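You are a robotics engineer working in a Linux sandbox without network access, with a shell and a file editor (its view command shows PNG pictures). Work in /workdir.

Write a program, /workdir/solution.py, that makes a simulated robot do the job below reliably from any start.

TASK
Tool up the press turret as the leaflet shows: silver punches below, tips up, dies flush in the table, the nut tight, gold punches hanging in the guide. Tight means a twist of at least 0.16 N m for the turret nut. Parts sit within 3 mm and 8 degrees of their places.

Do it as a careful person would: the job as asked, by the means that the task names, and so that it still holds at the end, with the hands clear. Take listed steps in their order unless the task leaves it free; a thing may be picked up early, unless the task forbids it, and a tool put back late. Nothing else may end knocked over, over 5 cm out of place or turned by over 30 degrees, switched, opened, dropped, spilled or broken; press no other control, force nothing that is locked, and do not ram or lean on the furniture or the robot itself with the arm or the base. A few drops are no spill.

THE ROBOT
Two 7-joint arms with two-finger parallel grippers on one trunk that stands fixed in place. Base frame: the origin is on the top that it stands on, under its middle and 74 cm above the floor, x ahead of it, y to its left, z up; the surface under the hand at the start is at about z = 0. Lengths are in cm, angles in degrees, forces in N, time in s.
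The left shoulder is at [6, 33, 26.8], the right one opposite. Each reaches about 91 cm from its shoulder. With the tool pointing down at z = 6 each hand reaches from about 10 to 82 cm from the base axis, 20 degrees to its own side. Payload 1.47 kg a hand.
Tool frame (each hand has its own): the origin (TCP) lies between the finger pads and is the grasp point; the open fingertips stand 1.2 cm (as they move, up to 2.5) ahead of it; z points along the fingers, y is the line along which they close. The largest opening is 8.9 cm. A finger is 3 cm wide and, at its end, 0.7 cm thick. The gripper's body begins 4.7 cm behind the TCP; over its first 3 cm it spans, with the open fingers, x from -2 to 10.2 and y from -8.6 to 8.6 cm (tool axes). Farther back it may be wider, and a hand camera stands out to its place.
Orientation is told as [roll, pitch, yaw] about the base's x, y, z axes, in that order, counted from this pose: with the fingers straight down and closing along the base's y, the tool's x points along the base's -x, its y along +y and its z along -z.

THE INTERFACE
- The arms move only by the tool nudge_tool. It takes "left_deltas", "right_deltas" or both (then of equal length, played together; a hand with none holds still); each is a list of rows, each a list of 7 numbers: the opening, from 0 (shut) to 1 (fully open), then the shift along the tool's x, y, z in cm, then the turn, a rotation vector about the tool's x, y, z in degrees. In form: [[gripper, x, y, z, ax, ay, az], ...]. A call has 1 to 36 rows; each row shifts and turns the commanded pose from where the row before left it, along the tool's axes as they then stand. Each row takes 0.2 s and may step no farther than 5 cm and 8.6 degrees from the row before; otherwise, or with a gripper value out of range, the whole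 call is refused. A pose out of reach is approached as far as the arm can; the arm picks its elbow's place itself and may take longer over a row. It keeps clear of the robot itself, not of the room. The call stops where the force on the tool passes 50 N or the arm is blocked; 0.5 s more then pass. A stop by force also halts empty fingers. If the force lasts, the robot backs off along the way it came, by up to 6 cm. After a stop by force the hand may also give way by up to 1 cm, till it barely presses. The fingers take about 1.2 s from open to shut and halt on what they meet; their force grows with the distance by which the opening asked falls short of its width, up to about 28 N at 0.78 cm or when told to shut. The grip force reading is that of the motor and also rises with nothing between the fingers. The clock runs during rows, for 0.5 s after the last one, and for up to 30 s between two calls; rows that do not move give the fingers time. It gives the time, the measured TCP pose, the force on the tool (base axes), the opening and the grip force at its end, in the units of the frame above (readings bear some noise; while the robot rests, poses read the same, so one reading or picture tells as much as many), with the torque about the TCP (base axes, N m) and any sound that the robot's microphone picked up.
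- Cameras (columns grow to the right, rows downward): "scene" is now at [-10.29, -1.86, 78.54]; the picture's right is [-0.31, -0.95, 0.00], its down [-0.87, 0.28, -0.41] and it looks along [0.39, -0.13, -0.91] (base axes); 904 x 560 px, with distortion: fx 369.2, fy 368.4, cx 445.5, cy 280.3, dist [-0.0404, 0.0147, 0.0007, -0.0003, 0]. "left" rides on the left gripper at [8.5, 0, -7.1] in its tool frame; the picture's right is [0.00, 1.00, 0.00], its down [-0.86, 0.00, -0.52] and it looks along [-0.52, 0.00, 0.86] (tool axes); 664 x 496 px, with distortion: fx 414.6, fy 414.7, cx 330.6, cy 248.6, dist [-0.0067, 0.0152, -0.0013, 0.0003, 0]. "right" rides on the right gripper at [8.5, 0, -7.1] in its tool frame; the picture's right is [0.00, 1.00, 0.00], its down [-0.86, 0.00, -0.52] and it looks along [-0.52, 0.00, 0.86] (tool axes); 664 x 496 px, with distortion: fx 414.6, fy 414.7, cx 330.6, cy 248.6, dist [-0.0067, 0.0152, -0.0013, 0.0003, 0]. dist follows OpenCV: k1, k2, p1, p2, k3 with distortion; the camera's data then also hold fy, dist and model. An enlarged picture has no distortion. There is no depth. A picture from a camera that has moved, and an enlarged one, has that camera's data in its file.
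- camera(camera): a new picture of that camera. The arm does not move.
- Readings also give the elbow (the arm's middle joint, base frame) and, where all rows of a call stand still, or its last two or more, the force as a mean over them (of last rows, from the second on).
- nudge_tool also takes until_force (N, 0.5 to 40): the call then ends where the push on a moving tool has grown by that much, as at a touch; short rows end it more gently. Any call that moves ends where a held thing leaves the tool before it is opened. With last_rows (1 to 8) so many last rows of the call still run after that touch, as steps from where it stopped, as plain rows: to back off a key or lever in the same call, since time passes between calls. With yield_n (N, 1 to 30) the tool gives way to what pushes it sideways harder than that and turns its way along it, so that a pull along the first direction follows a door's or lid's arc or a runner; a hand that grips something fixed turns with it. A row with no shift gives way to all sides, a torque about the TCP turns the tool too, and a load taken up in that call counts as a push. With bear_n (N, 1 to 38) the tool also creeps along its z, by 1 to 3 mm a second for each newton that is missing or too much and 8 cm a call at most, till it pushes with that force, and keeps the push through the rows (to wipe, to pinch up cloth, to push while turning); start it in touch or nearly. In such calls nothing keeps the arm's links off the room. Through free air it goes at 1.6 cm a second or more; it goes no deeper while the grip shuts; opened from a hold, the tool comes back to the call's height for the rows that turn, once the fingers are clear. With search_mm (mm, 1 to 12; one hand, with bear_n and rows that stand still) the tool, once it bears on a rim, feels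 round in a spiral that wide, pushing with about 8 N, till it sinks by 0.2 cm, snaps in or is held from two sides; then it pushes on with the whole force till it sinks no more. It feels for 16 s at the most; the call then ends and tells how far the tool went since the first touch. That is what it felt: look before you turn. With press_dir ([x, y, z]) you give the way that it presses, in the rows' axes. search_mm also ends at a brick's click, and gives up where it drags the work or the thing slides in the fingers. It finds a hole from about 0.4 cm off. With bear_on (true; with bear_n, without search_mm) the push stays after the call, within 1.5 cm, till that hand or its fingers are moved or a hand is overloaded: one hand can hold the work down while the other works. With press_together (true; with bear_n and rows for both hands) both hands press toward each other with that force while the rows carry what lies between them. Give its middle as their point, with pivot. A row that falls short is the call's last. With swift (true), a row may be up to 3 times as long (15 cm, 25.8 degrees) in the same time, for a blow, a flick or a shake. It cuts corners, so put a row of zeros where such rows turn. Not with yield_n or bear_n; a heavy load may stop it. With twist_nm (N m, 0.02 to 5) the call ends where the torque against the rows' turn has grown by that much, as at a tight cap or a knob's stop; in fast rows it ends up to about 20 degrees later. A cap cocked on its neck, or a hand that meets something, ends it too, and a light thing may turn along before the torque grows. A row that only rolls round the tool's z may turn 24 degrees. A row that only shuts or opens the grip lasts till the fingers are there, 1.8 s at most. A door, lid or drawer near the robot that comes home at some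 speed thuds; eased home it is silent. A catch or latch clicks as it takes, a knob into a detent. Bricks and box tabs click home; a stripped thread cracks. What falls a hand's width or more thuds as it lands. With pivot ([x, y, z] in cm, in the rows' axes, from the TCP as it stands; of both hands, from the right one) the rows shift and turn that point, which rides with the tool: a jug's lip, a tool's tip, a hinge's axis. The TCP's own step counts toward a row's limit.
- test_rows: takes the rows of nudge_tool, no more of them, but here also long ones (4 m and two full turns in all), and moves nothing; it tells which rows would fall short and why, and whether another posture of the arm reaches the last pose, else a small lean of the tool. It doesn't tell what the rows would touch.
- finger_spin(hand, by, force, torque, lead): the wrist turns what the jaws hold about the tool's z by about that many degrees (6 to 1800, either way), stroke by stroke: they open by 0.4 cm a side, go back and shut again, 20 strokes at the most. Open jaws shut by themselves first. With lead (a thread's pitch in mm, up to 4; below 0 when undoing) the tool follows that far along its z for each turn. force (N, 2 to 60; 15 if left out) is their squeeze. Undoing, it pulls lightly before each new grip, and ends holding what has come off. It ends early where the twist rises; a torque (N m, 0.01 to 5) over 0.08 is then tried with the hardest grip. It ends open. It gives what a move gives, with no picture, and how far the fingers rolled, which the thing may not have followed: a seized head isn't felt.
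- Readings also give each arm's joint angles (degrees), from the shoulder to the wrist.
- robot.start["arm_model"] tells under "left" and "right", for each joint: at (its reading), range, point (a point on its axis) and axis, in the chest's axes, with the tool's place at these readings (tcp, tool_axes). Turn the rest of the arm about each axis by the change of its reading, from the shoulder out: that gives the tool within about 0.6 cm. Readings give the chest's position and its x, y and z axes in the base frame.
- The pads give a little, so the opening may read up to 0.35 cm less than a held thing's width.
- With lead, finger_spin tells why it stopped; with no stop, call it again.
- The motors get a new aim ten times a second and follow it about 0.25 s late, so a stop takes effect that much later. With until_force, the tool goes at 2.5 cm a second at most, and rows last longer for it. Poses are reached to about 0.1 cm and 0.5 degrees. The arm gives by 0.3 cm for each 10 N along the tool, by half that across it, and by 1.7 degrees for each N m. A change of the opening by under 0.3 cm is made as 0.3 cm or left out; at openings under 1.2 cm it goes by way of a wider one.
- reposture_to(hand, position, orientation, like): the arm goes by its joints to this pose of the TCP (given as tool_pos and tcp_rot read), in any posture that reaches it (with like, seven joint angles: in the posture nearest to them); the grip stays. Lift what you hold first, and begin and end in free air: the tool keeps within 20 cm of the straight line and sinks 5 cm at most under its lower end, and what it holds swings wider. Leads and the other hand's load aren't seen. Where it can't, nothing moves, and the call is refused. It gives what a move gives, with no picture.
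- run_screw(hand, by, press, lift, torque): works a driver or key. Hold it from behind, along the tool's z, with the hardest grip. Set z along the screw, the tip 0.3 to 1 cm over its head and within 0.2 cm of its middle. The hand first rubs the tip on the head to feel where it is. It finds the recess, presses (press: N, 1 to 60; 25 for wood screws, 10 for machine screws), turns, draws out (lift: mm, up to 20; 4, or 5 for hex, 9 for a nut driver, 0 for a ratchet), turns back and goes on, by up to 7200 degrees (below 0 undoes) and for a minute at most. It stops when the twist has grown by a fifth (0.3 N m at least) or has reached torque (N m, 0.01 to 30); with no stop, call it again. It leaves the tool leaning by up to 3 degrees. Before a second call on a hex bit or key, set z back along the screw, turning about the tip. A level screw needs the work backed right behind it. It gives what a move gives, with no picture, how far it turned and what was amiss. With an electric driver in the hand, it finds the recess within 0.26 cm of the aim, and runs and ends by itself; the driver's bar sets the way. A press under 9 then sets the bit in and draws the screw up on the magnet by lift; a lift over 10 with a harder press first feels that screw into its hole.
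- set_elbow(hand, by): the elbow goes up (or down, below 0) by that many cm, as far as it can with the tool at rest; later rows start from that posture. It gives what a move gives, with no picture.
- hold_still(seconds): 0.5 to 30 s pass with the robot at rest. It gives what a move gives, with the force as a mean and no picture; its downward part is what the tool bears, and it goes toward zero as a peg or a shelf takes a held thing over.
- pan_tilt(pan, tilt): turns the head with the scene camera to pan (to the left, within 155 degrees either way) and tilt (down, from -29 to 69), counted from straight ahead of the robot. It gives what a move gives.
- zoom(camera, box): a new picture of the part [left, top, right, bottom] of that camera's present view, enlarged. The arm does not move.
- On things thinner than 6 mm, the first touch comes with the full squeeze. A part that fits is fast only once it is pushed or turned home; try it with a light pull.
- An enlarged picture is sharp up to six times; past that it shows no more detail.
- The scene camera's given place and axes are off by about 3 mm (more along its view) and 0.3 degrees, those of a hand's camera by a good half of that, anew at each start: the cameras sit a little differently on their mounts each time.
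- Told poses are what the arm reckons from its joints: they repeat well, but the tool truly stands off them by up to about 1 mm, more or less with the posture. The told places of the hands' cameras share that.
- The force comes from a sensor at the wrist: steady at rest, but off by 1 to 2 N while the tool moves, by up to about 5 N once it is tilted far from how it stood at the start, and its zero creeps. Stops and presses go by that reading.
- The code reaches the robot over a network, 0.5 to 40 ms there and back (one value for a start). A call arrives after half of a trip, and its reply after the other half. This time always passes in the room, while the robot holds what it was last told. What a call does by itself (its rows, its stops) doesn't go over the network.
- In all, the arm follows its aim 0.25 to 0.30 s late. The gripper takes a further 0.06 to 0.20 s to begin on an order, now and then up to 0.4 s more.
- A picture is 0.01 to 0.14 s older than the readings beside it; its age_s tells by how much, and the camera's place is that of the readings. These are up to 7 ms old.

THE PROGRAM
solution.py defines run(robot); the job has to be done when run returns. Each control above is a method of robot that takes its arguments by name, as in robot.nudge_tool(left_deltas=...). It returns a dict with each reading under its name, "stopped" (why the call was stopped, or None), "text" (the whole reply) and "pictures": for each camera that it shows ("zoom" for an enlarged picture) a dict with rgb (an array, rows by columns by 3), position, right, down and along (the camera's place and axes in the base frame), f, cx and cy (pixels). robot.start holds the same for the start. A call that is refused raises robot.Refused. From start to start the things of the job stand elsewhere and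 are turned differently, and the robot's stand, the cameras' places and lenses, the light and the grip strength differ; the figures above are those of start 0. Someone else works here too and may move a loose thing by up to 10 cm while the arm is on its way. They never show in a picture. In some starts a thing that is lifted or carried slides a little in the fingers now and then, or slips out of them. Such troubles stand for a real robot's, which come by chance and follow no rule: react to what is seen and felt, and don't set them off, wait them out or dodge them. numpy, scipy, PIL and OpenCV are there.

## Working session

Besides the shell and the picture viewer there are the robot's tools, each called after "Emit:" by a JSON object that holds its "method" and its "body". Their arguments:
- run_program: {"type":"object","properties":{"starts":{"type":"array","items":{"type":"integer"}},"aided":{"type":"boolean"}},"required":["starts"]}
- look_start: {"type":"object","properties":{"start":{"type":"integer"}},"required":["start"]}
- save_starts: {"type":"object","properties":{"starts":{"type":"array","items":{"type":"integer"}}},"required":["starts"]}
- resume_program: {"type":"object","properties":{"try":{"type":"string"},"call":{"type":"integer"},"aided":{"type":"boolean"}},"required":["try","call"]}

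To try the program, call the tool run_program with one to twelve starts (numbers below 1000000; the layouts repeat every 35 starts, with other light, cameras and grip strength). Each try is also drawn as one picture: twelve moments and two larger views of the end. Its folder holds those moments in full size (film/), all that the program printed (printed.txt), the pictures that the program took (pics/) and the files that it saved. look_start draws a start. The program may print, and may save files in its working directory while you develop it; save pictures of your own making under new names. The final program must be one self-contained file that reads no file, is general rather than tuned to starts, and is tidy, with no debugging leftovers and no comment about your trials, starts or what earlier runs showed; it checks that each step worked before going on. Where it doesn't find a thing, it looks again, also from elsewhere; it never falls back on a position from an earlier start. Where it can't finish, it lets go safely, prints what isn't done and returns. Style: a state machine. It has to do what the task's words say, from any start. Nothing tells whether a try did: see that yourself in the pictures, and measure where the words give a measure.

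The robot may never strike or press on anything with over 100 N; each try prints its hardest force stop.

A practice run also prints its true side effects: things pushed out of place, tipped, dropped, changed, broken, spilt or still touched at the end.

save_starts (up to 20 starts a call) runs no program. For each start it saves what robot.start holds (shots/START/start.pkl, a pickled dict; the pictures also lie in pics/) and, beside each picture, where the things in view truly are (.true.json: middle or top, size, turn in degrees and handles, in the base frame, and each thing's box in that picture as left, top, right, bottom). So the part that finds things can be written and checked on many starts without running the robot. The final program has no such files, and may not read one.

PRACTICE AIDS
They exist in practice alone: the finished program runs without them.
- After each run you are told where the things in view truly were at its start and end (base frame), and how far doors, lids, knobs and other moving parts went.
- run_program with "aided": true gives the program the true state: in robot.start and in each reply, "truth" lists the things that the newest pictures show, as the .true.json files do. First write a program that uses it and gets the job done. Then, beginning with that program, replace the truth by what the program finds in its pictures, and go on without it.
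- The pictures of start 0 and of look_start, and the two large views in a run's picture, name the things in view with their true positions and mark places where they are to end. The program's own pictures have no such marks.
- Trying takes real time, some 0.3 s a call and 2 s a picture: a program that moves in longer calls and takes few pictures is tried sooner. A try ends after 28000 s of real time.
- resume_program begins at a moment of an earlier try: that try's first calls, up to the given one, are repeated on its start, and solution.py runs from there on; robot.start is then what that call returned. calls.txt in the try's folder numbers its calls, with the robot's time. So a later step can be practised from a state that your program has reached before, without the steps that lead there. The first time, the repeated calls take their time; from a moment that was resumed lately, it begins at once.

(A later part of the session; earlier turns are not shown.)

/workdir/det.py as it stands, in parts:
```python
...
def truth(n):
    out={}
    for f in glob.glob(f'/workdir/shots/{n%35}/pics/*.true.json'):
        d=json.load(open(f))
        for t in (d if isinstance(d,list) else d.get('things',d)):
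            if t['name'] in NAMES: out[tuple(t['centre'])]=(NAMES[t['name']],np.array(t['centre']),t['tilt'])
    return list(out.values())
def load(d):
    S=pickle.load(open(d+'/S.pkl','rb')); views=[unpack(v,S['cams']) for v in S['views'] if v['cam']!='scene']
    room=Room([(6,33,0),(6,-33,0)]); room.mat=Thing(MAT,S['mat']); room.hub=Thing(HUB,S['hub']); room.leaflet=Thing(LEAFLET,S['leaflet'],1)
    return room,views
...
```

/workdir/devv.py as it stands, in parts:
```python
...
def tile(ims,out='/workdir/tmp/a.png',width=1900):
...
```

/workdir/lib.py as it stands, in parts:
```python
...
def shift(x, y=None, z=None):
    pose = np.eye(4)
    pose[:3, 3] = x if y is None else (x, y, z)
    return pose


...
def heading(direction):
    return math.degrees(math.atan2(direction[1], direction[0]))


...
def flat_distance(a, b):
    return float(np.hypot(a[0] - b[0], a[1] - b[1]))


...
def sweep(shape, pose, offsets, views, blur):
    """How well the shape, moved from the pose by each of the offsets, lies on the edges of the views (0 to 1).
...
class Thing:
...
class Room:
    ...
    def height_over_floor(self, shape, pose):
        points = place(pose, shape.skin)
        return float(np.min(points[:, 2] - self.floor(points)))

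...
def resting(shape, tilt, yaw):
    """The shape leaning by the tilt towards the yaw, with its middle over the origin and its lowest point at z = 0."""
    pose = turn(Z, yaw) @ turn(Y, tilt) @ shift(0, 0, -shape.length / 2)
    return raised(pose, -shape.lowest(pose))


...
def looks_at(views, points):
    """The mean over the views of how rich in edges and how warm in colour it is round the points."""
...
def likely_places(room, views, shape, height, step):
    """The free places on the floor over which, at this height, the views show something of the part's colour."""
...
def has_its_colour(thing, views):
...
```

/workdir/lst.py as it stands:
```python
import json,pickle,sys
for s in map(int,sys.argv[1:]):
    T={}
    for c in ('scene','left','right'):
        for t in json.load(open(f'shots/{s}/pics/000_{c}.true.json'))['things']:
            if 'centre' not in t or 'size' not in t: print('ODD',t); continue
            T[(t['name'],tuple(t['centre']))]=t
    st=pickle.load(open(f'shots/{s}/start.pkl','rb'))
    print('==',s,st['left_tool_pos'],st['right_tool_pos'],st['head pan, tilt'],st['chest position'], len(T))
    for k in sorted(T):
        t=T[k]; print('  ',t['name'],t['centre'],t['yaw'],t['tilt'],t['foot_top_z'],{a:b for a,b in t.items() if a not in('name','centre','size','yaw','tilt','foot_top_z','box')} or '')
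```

```bash
cd /workdir && cat src/p7_rig.py src/p8_find.py; cat record.py devh.py det.py devv.py build.sh
```

```text
# ---------------------------------------------------------------------------------------------------------------------
# The two hands in the room.  One works while the other waits at its side
# ---------------------------------------------------------------------------------------------------------------------

TRAVEL_ROOM = 1.6


def raised(pose, by):
    return shift(0, 0, by) @ pose


class Rig:
    def __init__(self, robot):
        self.robot = robot
        self.hands = [Hand(robot, side) for side in ("left", "right")]
        self.scene = Camera("scene", robot.start["pictures"]["scene"])
        self.room = Room([hand.arm.shoulder for hand in self.hands])
        self.working = None

    def unfold(self):
        """Takes both hands up and aside, whatever their postures."""
        for hand in self.hands:
            hand.play(hand.rows([placed(hand.pose, (*hand.pose[:2, 3], hand.parking[2, 3]))], 4.5))
        for hand in sorted(self.hands, key=lambda hand: flat_distance(hand.pose[:3, 3], hand.parking[:3, 3])):
            hand.reposture(hand.parking)

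    def use(self, hand):
        if self.working not in (None, hand):
            self.travel(self.working, self.working.parking)
        self.working = hand

    def route(self, hand, goal, load=None):
        """Straight up, across as low as things allow, and straight down: three lists of poses.

        The load is a thing with its pose in the tool's frame.
        """
        joints = hand.arm.posture(goal)
        if joints is None:
            raise Setback(f"the {hand.side} hand cannot reach that far")
        across = hand.sweep_to(goal, joints)
        obstacles = self.room.obstacles(robot=False)
        opening = hand.width if load else max(hand.width, hand.opening)

        def clear(tool):
            room = obstacles.to_gripper(tool, opening), obstacles.to_links(tool[None, :3, 3] - WRIST * tool[:3, 2])
            if load:
                room += obstacles.to_part(load.shape, tool @ load.pose), load.shape.lowest(tool @ load.pose) - MAT_TOP
            return min(*room, place(tool, hand_boxes(2.0)[2])[:, 2].min() - MAT_TOP) > TRAVEL_ROOM

        heights = []
        for pose in across:
            heights.append(pose[2, 3] + next((lift for lift in range(40) if clear(raised(pose, lift))), 0))
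        heights = np.array([max(heights[max(0, k - 1):k + 2]) for k in range(len(heights))])
        heights = np.minimum(np.maximum.accumulate(heights), np.maximum.accumulate(heights[::-1])[::-1])
        across = [raised(pose, height - pose[2, 3]) for pose, height in zip(across, heights)]
        return across[:1], across[1:], [goal]

    def travel(self, hand, goal, load=None):
        self.use(hand)
        up, across, down = self.route(hand, goal, load)
        if not hand.reaches(up + across + down):
            raise Setback(f"the {hand.side} arm finds no way")
        rows = []
        for poses, start, pace in ((up, hand.pose, 3.0), (across, up[0], 4.9), (down, across[-1], 3.0)):
            if len(poses) > 1 or np.abs(poses[0] - start).max() > 0.01:
                rows += hand.rows(poses, pace, start=start) + hand.still(1)
        hand.play(rows)
        hand.confirm(goal)

    def postures(self, poses, hands=None):
        """(effort, hand, pose) for those of the poses that a hand reaches, the easiest first."""
        options = []
        for hand, pose in itertools.product(hands or self.hands, poses):
            joints = hand.arm.posture(pose)
            if joints is not None:
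                effort = hand.arm.strain(joints) + np.abs(joints - hand.joints).max() / 600 + 0.5 * (hand is not self.working)
                options.append((effort, hand, pose))
        return sorted(options, key=lambda option: option[0])

    def go_to_any(self, poses, hands=None):
        for _, hand, pose in self.postures(poses, hands)[:6]:
            try:
                self.travel(hand, pose)
                return hand
            except Setback:
                if hand.stopped:
                    raise
        raise Setback("no hand gets there")

    def look_down(self, x, y, height=42.0):
        """Pictures from straight above a place, which together fill a hand camera's view."""
        mount = self.hands[0].mount
        poses = [tool_pose(np.zeros(3), yaw, angle_between(mount[:3, 2], Z)) for yaw in range(0, 360, 30)]
        hand = self.go_to_any([placed(pose, (x, y, height) - place(pose, mount[:3, 3])) for pose in poses])
        size = hand.camera.size
        return [hand.picture([size * corner, size * np.add(corner, 0.52)]) for corner in itertools.product((0, 0.48), repeat=2)]


# ---------------------------------------------------------------------------------------------------------------------
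# Finding the fixtures and the parts
# ---------------------------------------------------------------------------------------------------------------------

WARM_PARTS = (UPPER, NUT, GUIDE)


def find_fixtures(rig, pan):
    """Finds the mat, the hub on it and the leaflet behind it with the scene camera."""
    rig.robot.pan_tilt(pan=pan, tilt=58)
    views = [enlarged(rig.robot, rig.scene, rig.scene.size * np.array([(0.18, 0.14), (0.82, 0.78)]))]
    pose = snap(MAT, [shift(35, 0, MAT_TOP) @ turn(Z, yaw) for yaw in range(-12, 13, 3)], views, grid(15, 40, 0.8), 0.6)
    mat = fit(MAT, pose, views, (2, 2, 0.01, 0.01, 0.01, 3), reaches=(0.8, 0.6, 0.4, 0.3, 0.2, 0.15))
    pose = snap(LEAFLET, [shift(-MAT_TOP * Z) @ mat.pose @ shift(MAT_HALF[0] + 8, 0, 0) @ turn(Z, yaw)
                          for yaw in range(-12, 13, 2)], views, grid(9, 16, 0.6), 0.4)
    leaflet = fit(LEAFLET, pose, views, (1, 1, 0.01, 0.01, 0.01, 2), reaches=(0.5, 0.3, 0.2, 0.15))
    middle = place(mat.pose, [(x, y, z) for x in (-13, 13) for y in (-16, 16) for z in (0, 5)])
    views = [enlarged(rig.robot, rig.scene, box_around(rig.scene, views[0].told, middle))]
    pose = snap(HUB, [mat.pose @ turn(Z, yaw) for yaw in range(-90, -18, 9)], views, grid(10, 12, 0.25), 0.18)
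    hub = fit(HUB, pose, views, (0.5, 0.5, 0.1, 0.1, 0.1, 6), reaches=(0.25, 0.15, 0.1, 0.08))
    if min(mat.score, hub.score, leaflet.score) < 0.15:
        raise Setback("the mat, the hub and the leaflet are not all in sight")
    room = rig.room
    room.mat, room.leaflet = Thing(MAT, mat.pose), Thing(LEAFLET, leaflet.pose, 1.0)
    room.hub = Thing(HUB, placed(aligned(hub.pose, Z), (*hub.pose[:2, 3], MAT_TOP)), 0.0)


def calibrate(rig, hand, first):
    """Corrects the hand's camera by the hub, seen all round from two heights.  The first hand tells where the hub is."""
    hub, views = rig.room.hub, []
    bearing = heading(hub.pose[:3, 3] - hand.arm.shoulder)
    for height, winding in ((37, 180), (37, 295), (24.5, 295), (24.5, 180), (24.5, 65), (37, 65)):
        rig.travel(hand, tool_pose(hub.pose[:3, 3] + height * Z, bearing + winding))
        hand.play(hand.still(1))
        views.append(hand.look(surroundings(HUB, hub.pose, 0.9, top=5)))
    pose = snap(HUB, [hub.pose], views, grid(1.2, 1.2, 0.15), 0.2)
    seen = fit(HUB, pose, views, (0.5, 0.5, 0.001, 0.2, 0.2, 3), cameras=[hand.camera],
               reaches=(0.4, 0.3, 0.3, 0.2, 0.2, 0.15, 0.1, 0.07, 0.05, 0.03, 0.02, 0.02))
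    if seen.score < 0.3:
        hand.camera.fix = np.eye(4)
        raise Setback(f"the {hand.side} camera does not make out the hub")
    if first:
        hub.pose = aligned(seen.pose, Z)
    else:
        hand.camera.offset = hub.pose[:3, 3] - seen.pose[:3, 3]
        hand.pose = shift(hand.camera.offset) @ hand.pose


def resting(shape, tilt, yaw):
    """The shape leaning by the tilt towards the yaw, with its middle over the origin and its lowest point at z = 0."""
    pose = turn(Z, yaw) @ turn(Y, tilt) @ shift(0, 0, -shape.length / 2)
    return raised(pose, -shape.lowest(pose))


def ways_to_rest(shape, upright):
    """The poses in which a part may be found: upright, or else in any other way."""
    if not shape.round:
        return [resting(shape, 0, yaw) for yaw in range(0, 72, 12)] if upright else [
            resting(shape, 9, yaw) @ turn(Z, spin) for yaw in range(0, 360, 90) for spin in range(0, 72, 12)]
    if upright:
        return [resting(shape, 0, 0)]
    leanings = {LOWER: {92: 10, 180: 360}, UPPER: {88: 10, 180: 360}, DIE: {28: 45, 90: 20},
                NUT: {25: 45, 90: 20, 155: 45, 180: 360}}[shape]
    return [resting(shape, tilt, yaw) for tilt, step in leanings.items() for yaw in range(0, 360, step)]


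def looks_at(views, points):
    """The mean over the views of how rich in edges and how warm in colour it is round the points."""
    total, count = np.zeros((len(points), 2)), np.zeros((len(points), 1))
    for view in views:
        uv, depth = view.pixels(points)
        shown = view.shows(uv, depth)[:, None]
        total, count = total + shown * sample(view.looks, uv[:, None])[:, 0], count + shown
    return (total / np.maximum(count, 1)).T


def likely_places(room, views, shape, height, step):
    """The free places on the floor over which, at this height, the views show something of the part's colour."""
    places = place(room.mat.pose, grid(*(MAT_HALF + (20, 26)), step))
    places[:, 2] = room.floor(places)
    busy, warm = looks_at(views, places + height * Z)
    places = places[(busy > 0.5) & ((warm > 0.1) | (shape not in WARM_PARTS))]
    behind = place(inverse(room.leaflet.pose), places)
    places = places[(behind[:, 0] < 0) | (np.abs(behind[:, 1]) > 21)]
    for thing in (room.hub, *room.loose, *room.holders(), *room.robot_parts):
        places = places[thing.gap(places + 0.4 * Z) > min(0.7 * shape.radius, 0.7 * height) * (shape is not UPPER)]
    edge = places[np.abs(room.beyond_mat(places)) < 2.5] * (1, 1, 0) + MAT_TOP / 2 * Z
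    held = [holder.pose[:3, 3] for holder in room.holders() if (holder.shape, shape) in ((RING, LOWER), (TUBE, UPPER))]
    return np.vstack([places, edge, *held])


def has_its_colour(thing, views):
    shape, colours = thing.shape, [np.zeros((0, 3))]
    inside = np.vstack([circle(0, 0, 0.6 * np.interp(z, shape.heights, shape.radii), z, 1.0)[0]
                        for z in np.linspace(0.3, shape.length - 0.3, 8)]) if shape.round else circle(0, 0, 2.1, 2.0, 0.5)[0]
    for view in views:
        uv, depth = view.pixels(place(thing.pose, inside))
        colours.append(sample(view.rgb, uv[:, None])[view.shows(uv, depth), 0])
    red, green, blue = np.vstack(colours).T + 12
    return len(red) > 0 and (np.percentile((red - blue) / (red + blue), 65) > 0.11) == (shape in WARM_PARTS) and (
        np.median((red - green) / (red + green)) > 0.17) == (shape is GUIDE)


def likeness(shape, seen):
    """A steel part must show its tip or its bore as well, as the holders have rims like its own."""
    return math.sqrt(seen.score * min(seen.core, 1.3 * seen.score)) if shape in (LOWER, DIE) else seen.score


def sightings(room, views, shape, count, upright):
    """The likeliest poses of parts of this shape, each with its likeness."""
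    step, found = 0.3 if upright and shape.round else 0.45, []
    for height, poses in itertools.groupby(ways_to_rest(shape, upright), lambda pose: round(Thing(shape, pose).middle[2], 1)):
        places, poses = likely_places(room, views, shape, height, step), list(poses)
        if not len(places):
            continue
        scores = np.array([sweep(shape, pose, places, views, 0.55 * step) for pose in poses])
        for _ in range(count + (5 if shape.round else 1)):
            which, where = np.unravel_index(scores.argmax(), scores.shape)
            alike = np.array([angle_between(pose[:3, 2], poses[which][:3, 2]) < 50 for pose in poses])
            scores[alike[:, None] & (np.linalg.norm(places[:, :2] - places[where, :2], axis=1) < 1.5)] = -1
            tilting = 1 if upright and shape.round else 8
            seen = fit(shape, shift(places[where]) @ poses[which], views, (0.3, 0.3, 0.3, tilting, tilting, 6),
                       reaches=(0.3, 0.2, 0.15, 0.1, 0.07, 0.05, 0.05))
            thing = Thing(shape, seen.pose, 0.2)
            if -0.45 < room.height_over_floor(shape, seen.pose) < 0.9 and has_its_colour(thing, views):
                found.append((likeness(shape, seen), thing))
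    return found


def overlap(one, other):
    heart = one.shape.skin[::3] * (0.6, 0.6, 0.9) + 0.05 * one.shape.length * Z
    return bool(np.any(other.gap(place(one.pose, heart)) == 0))


def spot_parts(room, views, wanted):
    """Adds to the room's loose things till they are as many as wanted {shape: count}, or no more are to be seen."""
    def missing(shape):
        return wanted[shape] - sum(thing.shape is shape for thing in room.loose)

    candidates = []
    for upright, enough in ((True, 0.47), (False, 0.3)):
        for shape in wanted:
            if missing(shape) > 0:
                candidates += sightings(room, views, shape, missing(shape), upright)
        for score, thing in sorted(candidates, key=lambda candidate: -candidate[0]):
            if score > enough and missing(thing.shape) > 0 and not any(
                    overlap(thing, other) or overlap(other, thing) for other in (room.hub, *room.loose)):
                room.loose.append(thing)
    return all(missing(shape) <= 0 for shape in wanted)


import sys; sys.path.insert(0,'/workdir')
from devh import *
from lib import *
def run(robot):
    quiet(); log_fits(); robot=Counted(robot); t0=time.time()
    rig=Rig(robot); rig.unfold(); print([h.joints for h in rig.hands],robot.clock)
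    find_fixtures(rig,0)
    for k,h in enumerate(rig.hands[::-1]):
        calibrate(rig,h,k==0); print(h.camera.fix[:3,3],turn_of(h.camera.fix),h.camera.offset,robot.clock,h.joints)
    views=[]
    for y in (30,10,-10,-30):
        views+=rig.look_down(*place(rig.room.mat.pose,(0,y,0))[:2]); print(rig.working.side,rig.working.joints,attitude(rig.working.pose)[0],robot.clock)
    rig.use(None)
    robot.pan_tilt(pan=0,tilt=58); sc=enlarged(robot,rig.scene,[0,0,904,560])
    for y in (30,0,-30):
        views.append(enlarged(robot,rig.scene,box_around(rig.scene,sc.told,place(rig.room.mat.pose,[(a,y+b,0) for a in (-20,22) for b in (-18,18)]))))
    print(robot.clock,time.time()-t0,time.process_time())
    pickle.dump(dict(views=[pack(v) for v in views],cams={c.name:c for c in [rig.scene]+[h.camera for h in rig.hands]},mat=rig.room.mat.pose,hub=rig.room.hub.pose,leaflet=rig.room.leaflet.pose),open('S.pkl','wb'))
"""dev hooks: logging of fits / calls, pickling"""
import sys; sys.path.insert(0,'/workdir')
import lib, pickle, time, numpy as np
np.set_printoptions(precision=2,suppress=True,linewidth=200)
class Counted:
    def __init__(s,robot,n=0): s.r=robot; s.n=n; s.clock=0; s.Refused=robot.Refused; s.start=robot.start; s.verbose=False
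    def __getattr__(s,k):
        if k.startswith('__') or k=='r': raise AttributeError(k)
        f=getattr(s.r,k)
        def g(**a):
            r=f(**a); s.n+=1; s.clock=r.get('clock',s.clock)
            if k=='test_rows' and 'fall short' in r['text']: print(f'   [{s.n}] test:',r['text'][:300])
            if k!='test_rows':
                odd=[l for l in r['text'].split('\n') if any(w in l for w in ('reach','stopped','sound','heard','thud','click','rolled','search','went'))]
                if odd: print(f'   [{s.n}] {k}:',odd)
            if s.verbose: print(r['text'])
            return r
        return g
    def __getstate__(s): return dict(n=s.n,clock=s.clock)
    def __setstate__(s,d): s.__dict__.update(d)
def pack(v):
    import cv2
    return dict(cam=v.camera.name,png=cv2.imencode('.png',v.rgb)[1],told=v.told,f=v.f,centre=v.centre,depth=v.depth)
def unpack(d,cams):
    import cv2
    t=d['told']; v=lib.View(cams[d['cam']],dict(rgb=cv2.imdecode(d['png'],1),position=t[:3,3],right=t[:3,0],down=t[:3,1],along=t[:3,2],f=d['f'],cx=d['centre'][0],cy=d['centre'][1]))
    v.depth=d['depth']; return v
def log_fits():
    f0=lib.fit
    def f(shape,pose,views,*a,**k):
        r=f0(shape,pose,views,*a,**k)
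        print(f'      fit {shape.name}: {r.pose[:3,3]} lean {lib.lean(r.pose):.1f} yaw {lib.heading(r.pose[:3,0]):.1f} score {r.score:.2f} moved {r.pose[:3,3]-pose[:3,3]}')
        return r
    lib.fit=f
def quiet():
    sys.stdout=open('log.txt','w',buffering=1)
from devh import *; from lib import *; from devv import *; import glob,json,sys
NAMES={'lower punch':LOWER,'upper punch':UPPER,'turret die':DIE,'turret nut':NUT,'die table':TABLE,'punch guide':GUIDE}
def truth(n):
    out={}
    for f in glob.glob(f'/workdir/shots/{n%35}/pics/*.true.json'):
        d=json.load(open(f))
        for t in (d if isinstance(d,list) else d.get('things',d)):
            if t['name'] in NAMES: out[tuple(t['centre'])]=(NAMES[t['name']],np.array(t['centre']),t['tilt'])
    return list(out.values())
def load(d):
    S=pickle.load(open(d+'/S.pkl','rb')); views=[unpack(v,S['cams']) for v in S['views'] if v['cam']!='scene']
    room=Room([(6,33,0),(6,-33,0)]); room.mat=Thing(MAT,S['mat']); room.hub=Thing(HUB,S['hub']); room.leaflet=Thing(LEAFLET,S['leaflet'],1)
    return room,views
def match(t,T):
    m=[x for x in T if x[0] is t.shape and np.linalg.norm(x[1]-t.middle)<1]
    return (f'TRUE err {np.linalg.norm(m[0][1]-t.middle):.2f} tilt {m[0][2]}' if m else '')
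def draw(room,views,name):
    ims=[overlay(v,[(t.shape,t.pose) for t in room.loose]) for v in views]; tile(ims,out=name,width=2700)
if __name__=='__main__':
  s0=lib.sightings; C=[]
  def sg(*a): r=s0(*a); C.extend((s,t,a[4]) for s,t in r); return r
  lib.sightings=sg
  for d in sys.argv[1:]:
    room,views=load(d); T=truth(int(d.split('start')[1])); C.clear()
    m=fit(MAT,room.mat.pose,views,(1,1,.01,.01,.01,1),reaches=(.8,.5,.3,.2,.1,.05)); room.mat.pose=m.pose
    t=time.time(); ok=spot_parts(room,views,{TABLE:1,GUIDE:1,LOWER:5,UPPER:5,DIE:5,NUT:1}); print(d,ok,'%.1fs'%(time.time()-t),'truth unmatched',[(x[0].name,x[1],x[2]) for x in T if not any(match(t,[x]) for t in room.loose)])
    C.sort(key=lambda c:-c[0]); nrej=0
    for s,t,up in C:
        acc=t in room.loose
        if not acc and any(overlap(t,o) and o.shape is t.shape and (o.shape is DIE or angle_between(o.pose[:3,2],t.pose[:3,2])<15) for o in room.loose): continue
        nrej+=not acc
        if (acc and (s<.5 or not match(t,T) or lean(t.pose)>3)) or (not acc and nrej<=3): print(f'   {"ACC" if acc else "rej"} {s:.2f} {t.shape.name:12s} {t.middle} lean {lean(t.pose):.0f} to {heading(t.pose[:3,2]):.0f} h {room.height_over_floor(t.shape,t.pose):.2f} {match(t,T)}')
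import json,cv2,numpy as np,glob
def loadpic(f):
    c=json.load(open(f.replace('.png','.json'))); c={k:(np.array(v) if isinstance(v,list) else v) for k,v in c.items()}
    c['rgb']=cv2.imread(f)[...,::-1].copy(); return c
def overlay(view,items,crop=None,scale=1.0,pad=15):
    im=cv2.resize(view.rgb,None,fx=scale,fy=scale,interpolation=cv2.INTER_CUBIC); allp=[]
    for it in items:
        shape,pose=it[:2]
        pts,uv,depth,n=view.drawn(shape,pose,shape.spacing); sh=view.shows(uv,depth)
        if sh.sum()<2: continue
        uv=uv[sh];n=n[sh]; off,sure=view.nearest_edges(uv,n,max(1,0.02*view.f/np.median(depth)))
        allp.append(uv)
        for p,s in zip(uv,sure):
            col=it[2] if len(it)>2 else ((0,255,0) if s>.4 else (255,0,0))
            cv2.circle(im,tuple(np.round(((p+.5)*scale-.5)*16).astype(int)),12,col,-1,cv2.LINE_AA,4)
    if crop and allp:
        a=np.vstack(allp)*scale; lo=np.maximum(a.min(0)-pad,0).astype(int); hi=(a.max(0)+pad).astype(int); im=im[lo[1]:hi[1],lo[0]:hi[0]]
    return im
def tile(ims,out='/workdir/tmp/a.png',width=1900):
    rows=[[]];w=0
    for i in ims:
        if w+i.shape[1]>width and rows[-1]: rows.append([]);w=0
        rows[-1].append(i);w+=i.shape[1]+3
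    R=[]
    for r in rows:
        h=max(i.shape[0] for i in r); R.append(np.hstack([np.pad(i,((0,h-i.shape[0]+3),(0,3),(0,0))) for i in r]))
    W=max(r.shape[1] for r in R); cv2.imwrite(out,np.vstack([np.pad(r,((0,0),(0,W-r.shape[1]),(0,0))) for r in R])[...,::-1])
#!/bin/sh
cd /workdir; cat src/p*.py > lib.py
```

View /workdir/start0/pics/000_scene.png

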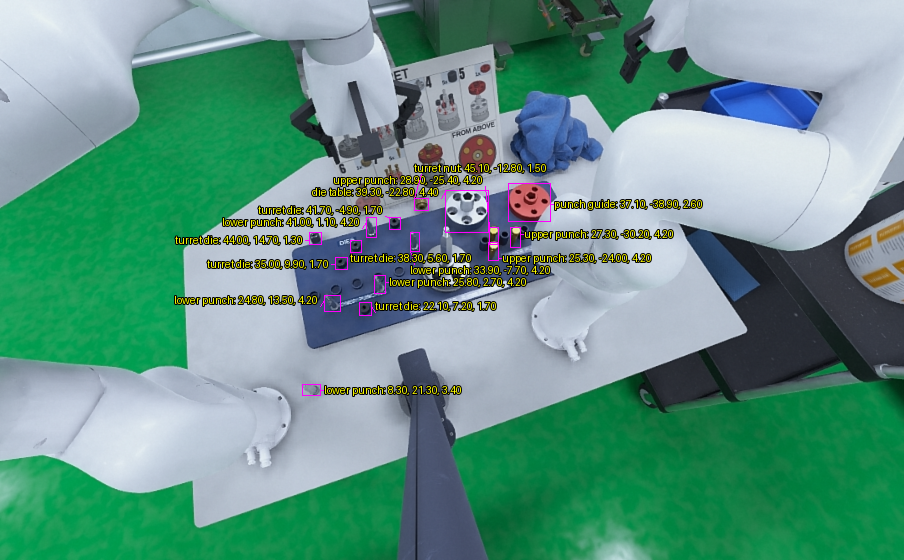

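```bash
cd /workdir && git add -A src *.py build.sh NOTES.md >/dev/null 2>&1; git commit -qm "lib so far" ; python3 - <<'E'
from det import *
room,views=load('runs/015_start0')
ims=[cv2.resize(v.rgb,None,fx=.7,fy=.7,interpolation=cv2.INTER_AREA) for v in views]
tile(ims,width=1900)
E
python3 lst.py 0
```

```text
== 0 [31.92, -2.86, 38.08] [35.07, -53.61, 37.1] [-18.0, 65.6] [-0.01, 0.0, 26.8] 16
   die table [39.3, -22.8, 4.4] 17.0 0 [0.8, 8.0] 
   lower punch [8.3, 21.3, 3.4] -80.0 0 [0.0, 6.8] 
   lower punch [24.8, 13.5, 4.2] 149.0 0 [0.8, 7.6] 
   lower punch [25.8, 2.7, 4.2] 146.0 0 [0.8, 7.6] 
   lower punch [33.9, -7.7, 4.2] -122.0 0 [0.8, 7.6] 
   lower punch [41.0, 1.1, 4.2] 87.0 0 [0.8, 7.6] 
   punch guide [37.1, -38.9, 2.6] 101.0 0 [0.8, 4.4] 
   turret die [22.1, 7.2, 1.7] -91.0 0 [0.8, 2.6] 
   turret die [35.0, 9.9, 1.7] 101.0 0 [0.8, 2.6] 
   turret die [38.3, 5.6, 1.7] -100.0 0 [0.8, 2.6] 
   turret die [41.7, -4.9, 1.7] -114.0 0 [0.8, 2.6] 
   turret die [44.0, 14.7, 1.3] -81.0 25 [-0.1, 2.7] 
   turret nut [45.1, -12.8, 1.5] -98.0 90 [-0.6, 3.6] 
   upper punch [25.3, -24.0, 4.2] 151.0 0 [0.8, 7.6] 
   upper punch [27.3, -30.2, 4.2] -99.0 0 [0.8, 7.6] 
   upper punch [28.9, -25.4, 4.2] 79.0 0 [0.8, 7.6] bash: git: command not found
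```

View /workdir/tmp/a.png

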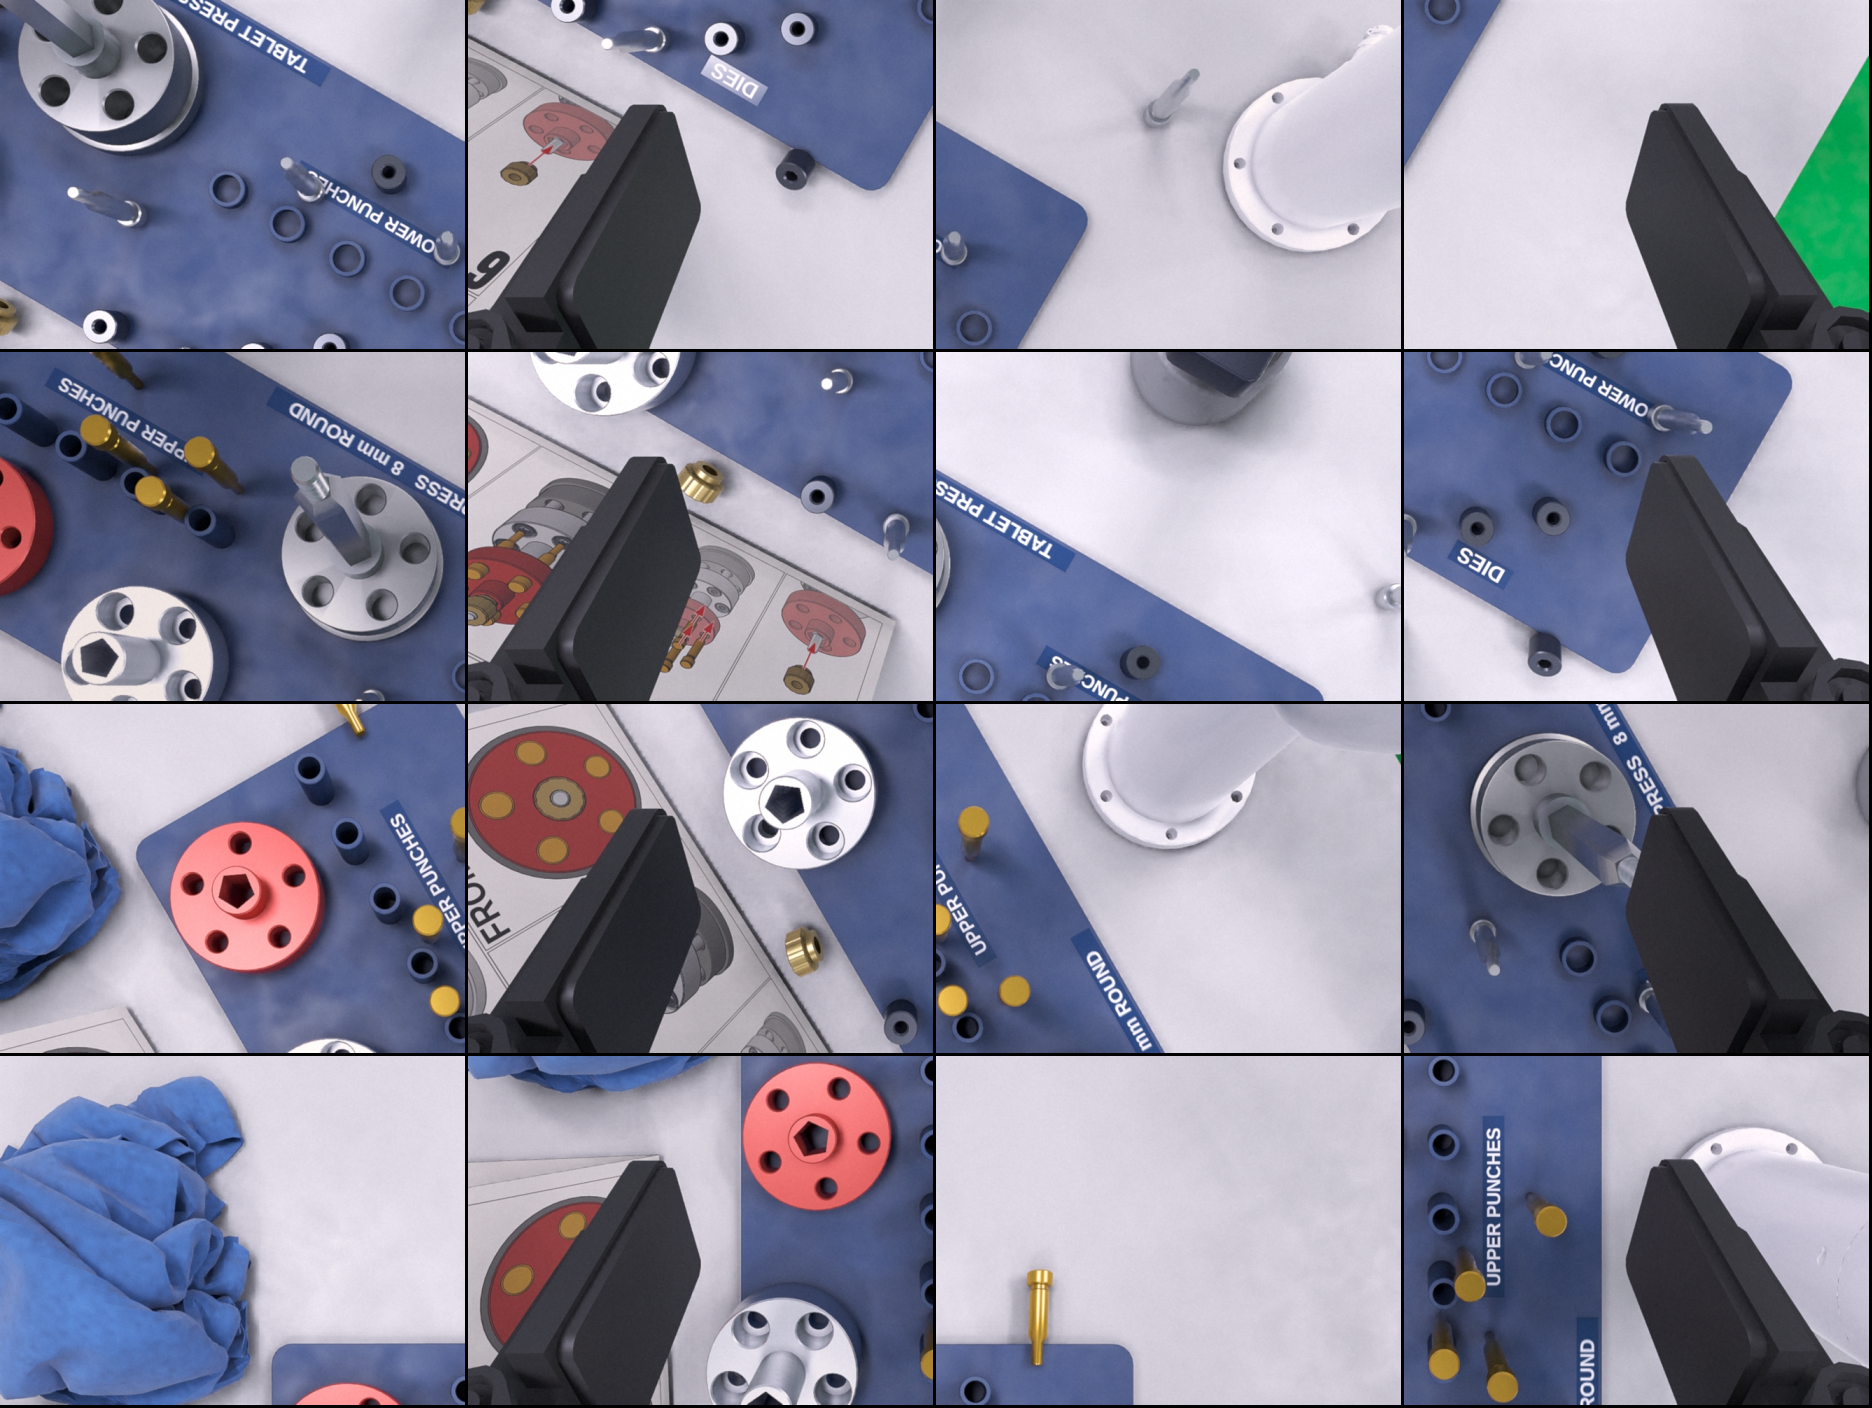

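```bash
cd /workdir && cat > t13.py <<'E'
from det import *
for d in sys.argv[1:]:
    room,views=load(d); T=truth(int(d.split('start')[1]))
    m=fit(MAT,room.mat.pose,views,(1,1,.01,.01,.01,1),reaches=(.8,.5,.3,.2,.1,.05)); room.mat.pose=m.pose
    for shape in (LOWER,UPPER):
        pose=resting(shape,0,0); t=time.time()
        places=likely_places(room,views,shape,3.4,0.3)
        sc=sweep(shape,pose,places,views,0.55*0.3); print(d,shape.name,len(places),'%.1fs'%(time.time()-t))
        s=sc.copy(); out=[]
        for k in range(16):
            w=s.argmax(); p=places[w]; tr=[x for x in T if x[0] is shape and flat_distance(x[1],p)<.6]
            seen=fit(shape,shift(p)@pose,views,(.3,.3,.3,1,1,6),reaches=(0.3, 0.2, 0.15, 0.1, 0.07, 0.05, 0.05))
            print('   ',p,'%.2f'%s[w],'TRUE' if tr else '    ','fit %.2f core %.2f h %.2f'%(seen.score,seen.core,room.height_over_floor(shape,seen.pose)),has_its_colour(Thing(shape,seen.pose),views)); s[np.linalg.norm(places[:,:2]-p[:2],axis=1)<1.5]=-1
        for x in T:
            if x[0] is shape:
                dd=np.linalg.norm(places[:,:2]-x[1][:2],axis=1); print('  true',x[1],x[2],'nearest place %.2f'%dd.min(),'best %.2f'%np.max(sc[dd<.5],initial=-1),looks_at(views,x[1][None]).ravel())
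E
python3 t13.py runs/015_start0
```

```text
runs/015_start0 lower punch 19538 1.6s
    [28.59 17.48  0.83] 0.69      fit 0.52 core 0.14 h 0.98 True
    [28.59 12.48  0.83] 0.57      fit 0.33 core 0.17 h -0.19 True
    [28.59  7.48  0.83] 0.51      fit 0.34 core 0.17 h -0.29 True
    [28.58  2.48  0.83] 0.49      fit 0.28 core 0.07 h -0.05 True
    [28.58 -2.52  0.83] 0.48      fit 0.29 core 0.07 h -0.09 True
    [34.59 10.08  0.8 ] 0.43      fit 0.22 core 0.07 h -0.32 True
    [2.78 5.91 0.  ] 0.40      fit 0.12 core 0.05 h -0.05 True
    [ 35.46 -21.72   0.8 ] 0.40      fit 0.13 core 0.02 h 0.48 True
    [24.69 13.69  0.8 ] 0.39 TRUE fit 0.57 core 0.55 h 0.20 True
    [22.29  7.39  0.8 ] 0.38      fit 0.22 core 0.08 h -0.48 True
    [ 46.83 -56.83   0.  ] 0.36      fit 0.22 core 0.23 h -0.68 True
    [ 23.43 -52.01   0.  ] 0.36      fit 0.15 core 0.05 h -0.03 True
    [ 54.03 -56.84   0.  ] 0.36      fit 0.27 core 0.22 h 0.19 True
    [38.18  5.58  0.8 ] 0.35      fit 0.19 core 0.25 h -0.25 True
    [ 39.06 -19.02   0.8 ] 0.35      fit 0.16 core 0.07 h 0.43 True
    [ 36.66 -25.92   0.8 ] 0.34      fit 0.16 core 0.03 h 0.24 True
  true [33.9 -7.7  4.2] 0 nearest place 0.11 best 0.16 [ 0.94 -0.08]
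  true [25.8  2.7  4.2] 0 nearest place 0.14 best 0.22 [ 1.81 -0.13]
  true [41.   1.1  4.2] 0 nearest place 0.12 best 0.21 [ 1.37 -0.04]
  true [24.8 13.5  4.2] 0 nearest place 0.16 best 0.39 [ 1.73 -0.09]
  true [ 8.3 21.3  3.4] 0 nearest place 0.14 best 0.32 [ 1.37 -0.03]
runs/015_start0 upper punch 2290 0.2s
    [ 28.56 -23.52   0.83] 0.53      fit 0.25 core 0.12 h 0.06 False
    [ 27.05 -30.11   0.8 ] 0.52 TRUE fit 0.49 core 0.48 h 0.01 True
    [ 21.95 -34.31   0.8 ] 0.49      fit 0.58 core 0.56 h 0.15 True
    [ 24.96 -24.11   0.8 ] 0.47 TRUE fit 0.52 core 0.62 h 0.06 True
    [ 28.56 -25.32   0.8 ] 0.43 TRUE fit 0.56 core 0.21 h 0.06 True
    [ 28.55 -28.52   0.83] 0.41      fit 0.22 core 0.19 h 0.11 False
    [ 28.54 -43.52   0.83] 0.39      fit 0.40 core 0.20 h 0.07 False
    [ 28.55 -38.52   0.83] 0.33      fit 0.24 core 0.16 h -0.47 False
    [ 34.24 -42.72   0.8 ] 0.32      fit 0.12 core 0.00 h -0.22 False
    [ 38.75 -37.92   0.8 ] 0.31      fit 0.20 core 0.00 h -0.47 False
    [ 24.64 -45.71   0.4 ] 0.29      fit 0.25 core 0.53 h -0.06 True
    [ 24.33 -50.81   0.  ] 0.29      fit 0.13 core 0.00 h 0.05 True
    [ 36.04 -39.72   0.8 ] 0.28      fit 0.15 core 0.05 h 0.06 False
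    [ 43.87 -14.23   0.4 ] 0.25      fit 0.19 core 0.21 h 0.32 True
    [ 32.74 -42.42   0.8 ] 0.25      fit 0.12 core 0.34 h 0.18 False
    [ 23.14 -47.81   0.4 ] 0.23      fit 0.17 core 0.56 h 0.13 False
  true [ 27.3 -30.2   4.2] 0 nearest place 0.10 best 0.52 [1.64 0.43]
  true [ 25.3 -24.    4.2] 0 nearest place 0.12 best 0.47 [0.97 0.38]
  true [ 28.9 -25.4   4.2] 0 nearest place 0.09 best 0.43 [1.3  0.41]
```

```bash
cd /workdir && cat > t14.py <<'E'
from det import *
for d in sys.argv[1:]:
    room,views=load(d); T=truth(int(d.split('start')[1]))
    print(d,room.hub.pose[:3,3])
    m=fit(MAT,room.mat.pose,views,(1,1,.01,.01,.01,1),reaches=(.8,.5,.3,.2,.1,.05)); room.mat.pose=m.pose
    print(' all',m.pose[:3,3],heading(m.pose[:3,0]),m.score)
    for k in range(4):
        vs=views[4*k:4*k+4]
        s=fit(MAT,m.pose,vs,(1,1,1,.01,.01,1),reaches=(.4,.3,.2,.1,.05,.05)); 
        h=fit(HUB,room.hub.pose,vs,(1,1,1,.01,.01,3),reaches=(.4,.3,.2,.1,.05,.05))
        print('  ',vs[0].camera.name,s.pose[:3,3],'%.2f %.2f'%(heading(s.pose[:3,0]),s.score),'hub',h.pose[:3,3],'%.2f'%h.score,'faint',[round(v.faint,1) for v in vs])
E
python3 t14.py runs/015_start0 runs/015_start4 runs/015_start13 runs/015_start17; grep -h "hub" shots/0/pics/*scene*.true.json | head -3; python3 -c "
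import json,glob
d=json.load(open(glob.glob('/workdir/shots/0/pics/*scene*.true.json')[0])); print(d if isinstance(d,list) else d.keys())" | head -c 1500
```

```text
runs/015_start0 [ 25.28 -13.02   0.8 ]
 all [ 29.77 -13.02   0.83] -0.05079983306737703 0.6382486445846417
   left [ 29.79 -12.98   0.81] -0.01 0.87 hub [ 25.25 -13.19   0.79] 0.76 faint [1.3, 0.9, 0.7, 0.7]
   left [ 29.79 -12.95   0.84] 0.03 0.79 hub [ 25.24 -13.01   0.77] 0.73 faint [1.5, 1.2, 0.8, 1.0]
   left [ 29.75 -13.01   0.89] 0.01 0.76 hub [ 25.21 -12.97   0.95] 0.74 faint [1.3, 1.3, 0.8, 1.1]
   left [ 29.75 -13.08   0.97] -0.03 0.74 hub [ 25.28 -13.02   0.8 ] 0.00 faint [1.0, 1.3, 0.7, 1.1]
runs/015_start4 [ 25.48 -12.99   0.8 ]
 all [ 29.99 -13.     0.82] -0.07193386220478268 0.788447624498872
   left [ 30.   -13.02   0.82] -0.08 0.87 hub [ 25.45 -13.24   0.77] 0.77 faint [1.0, 0.7, 0.7, 0.7]
   left [ 29.99 -13.     0.87] -0.07 0.83 hub [ 25.44 -13.08   0.79] 0.73 faint [1.2, 0.7, 0.7, 0.7]
   left [ 30.   -12.98   0.82] -0.06 0.76 hub [ 25.46 -12.93   0.87] 0.73 faint [1.0, 0.7, 0.7, 0.7]
   left [ 29.98 -13.     0.82] -0.06 0.77 hub [ 25.48 -12.99   0.8 ] 0.00 faint [0.7, 0.8, 0.7, 0.7]
runs/015_start13 [25.48 16.96  0.8 ]
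 all [30.01 16.92  0.84] -0.01986063200676418 0.7668110260176338
   left [29.99 16.91  0.87] -0.07 0.87 hub [25.48 16.96  0.8 ] 0.00 faint [0.9, 0.7, 0.8, 0.7]
   left [30.   16.91  0.85] -0.09 0.86 hub [25.41 16.84  0.71] 0.75 faint [1.1, 0.9, 0.7, 0.9]
   left [30.02 16.9   0.86] -0.07 0.79 hub [25.45 17.    0.78] 0.73 faint [1.2, 1.0, 0.7, 1.1]
   left [30.1  16.95  0.87] -0.11 0.73 hub [25.51 17.44  0.41] 0.93 faint [0.7, 1.3, 0.7, 1.1]
runs/015_start17 [ 25.46 -13.11   0.8 ]
 all [ 29.97 -13.1    0.82] -0.026944074045180774 0.6457040068057314
   left [ 30.05 -13.1    0.86] 0.12 0.83 hub [ 25.49 -13.31   0.87] 0.77 faint [1.1, 0.7, 0.7, 0.7]
   left [ 30.02 -13.14   0.86] 0.14 0.82 hub [ 25.46 -13.22   0.78] 0.73 faint [1.3, 0.7, 0.7, 0.7]
   left [ 29.93 -13.08   0.86] 0.12 0.72 hub [ 25.39 -13.03   0.87] 0.74 faint [1.4, 0.7, 0.7, 0.7]
   left [ 29.87 -13.08   0.87] 0.12 0.75 hub [ 25.46 -13.11   0.8 ] 0.00 faint [0.9, 0.7, 0.7, 0.7]
dict_keys(['time_s', 'things'])
```

```bash
cd /workdir && ls runs/015_start0 runs/015_start0/pics | head -30; ls shots/0/pics; python3 - <<'E'
import json,glob
for f in sorted(glob.glob('/workdir/shots/0/pics/*.true.json')):
    d=json.load(open(f)); print(f,len(d['things']),[ (t['name'],t.get('centre')) for t in d['things'] if 'punch' not in t['name'] and 'die' not in t['name']])
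print(d['things'][0])
E
```

```text
runs/015_start0:
S.pkl
calls.txt
film
film.png
log.txt
pics
printed.txt
solution.py

runs/015_start0/pics:
000_left.json
000_left.png
000_right.json
000_right.png
000_scene.json
000_scene.png
007_zoom.json
007_zoom.png
008_zoom.json
008_zoom.png
014_zoom.json
014_zoom.png
019_zoom.json
019_zoom.png
023_zoom.json
023_zoom.png
028_zoom.json
028_zoom.png
033_zoom.json
000_left.json
000_left.png
000_left.true.json
000_right.json
000_right.png
000_right.true.json
000_scene.json
000_scene.png
000_scene.true.json
/workdir/shots/0/pics/000_left.true.json 16 [('turret nut', [45.1, -12.8, 1.5])]
/workdir/shots/0/pics/000_right.true.json 16 [('turret nut', [45.1, -12.8, 1.5])]
/workdir/shots/0/pics/000_scene.true.json 16 [('turret nut', [45.1, -12.8, 1.5])]
{'name': 'die table', 'centre': [39.3, -22.8, 4.4], 'size': [10.4, 10.4, 7.2], 'yaw': 17.0, 'tilt': 0, 'foot_top_z': [0.8, 8.0], 'box': [445, 190, 488, 232]}
```

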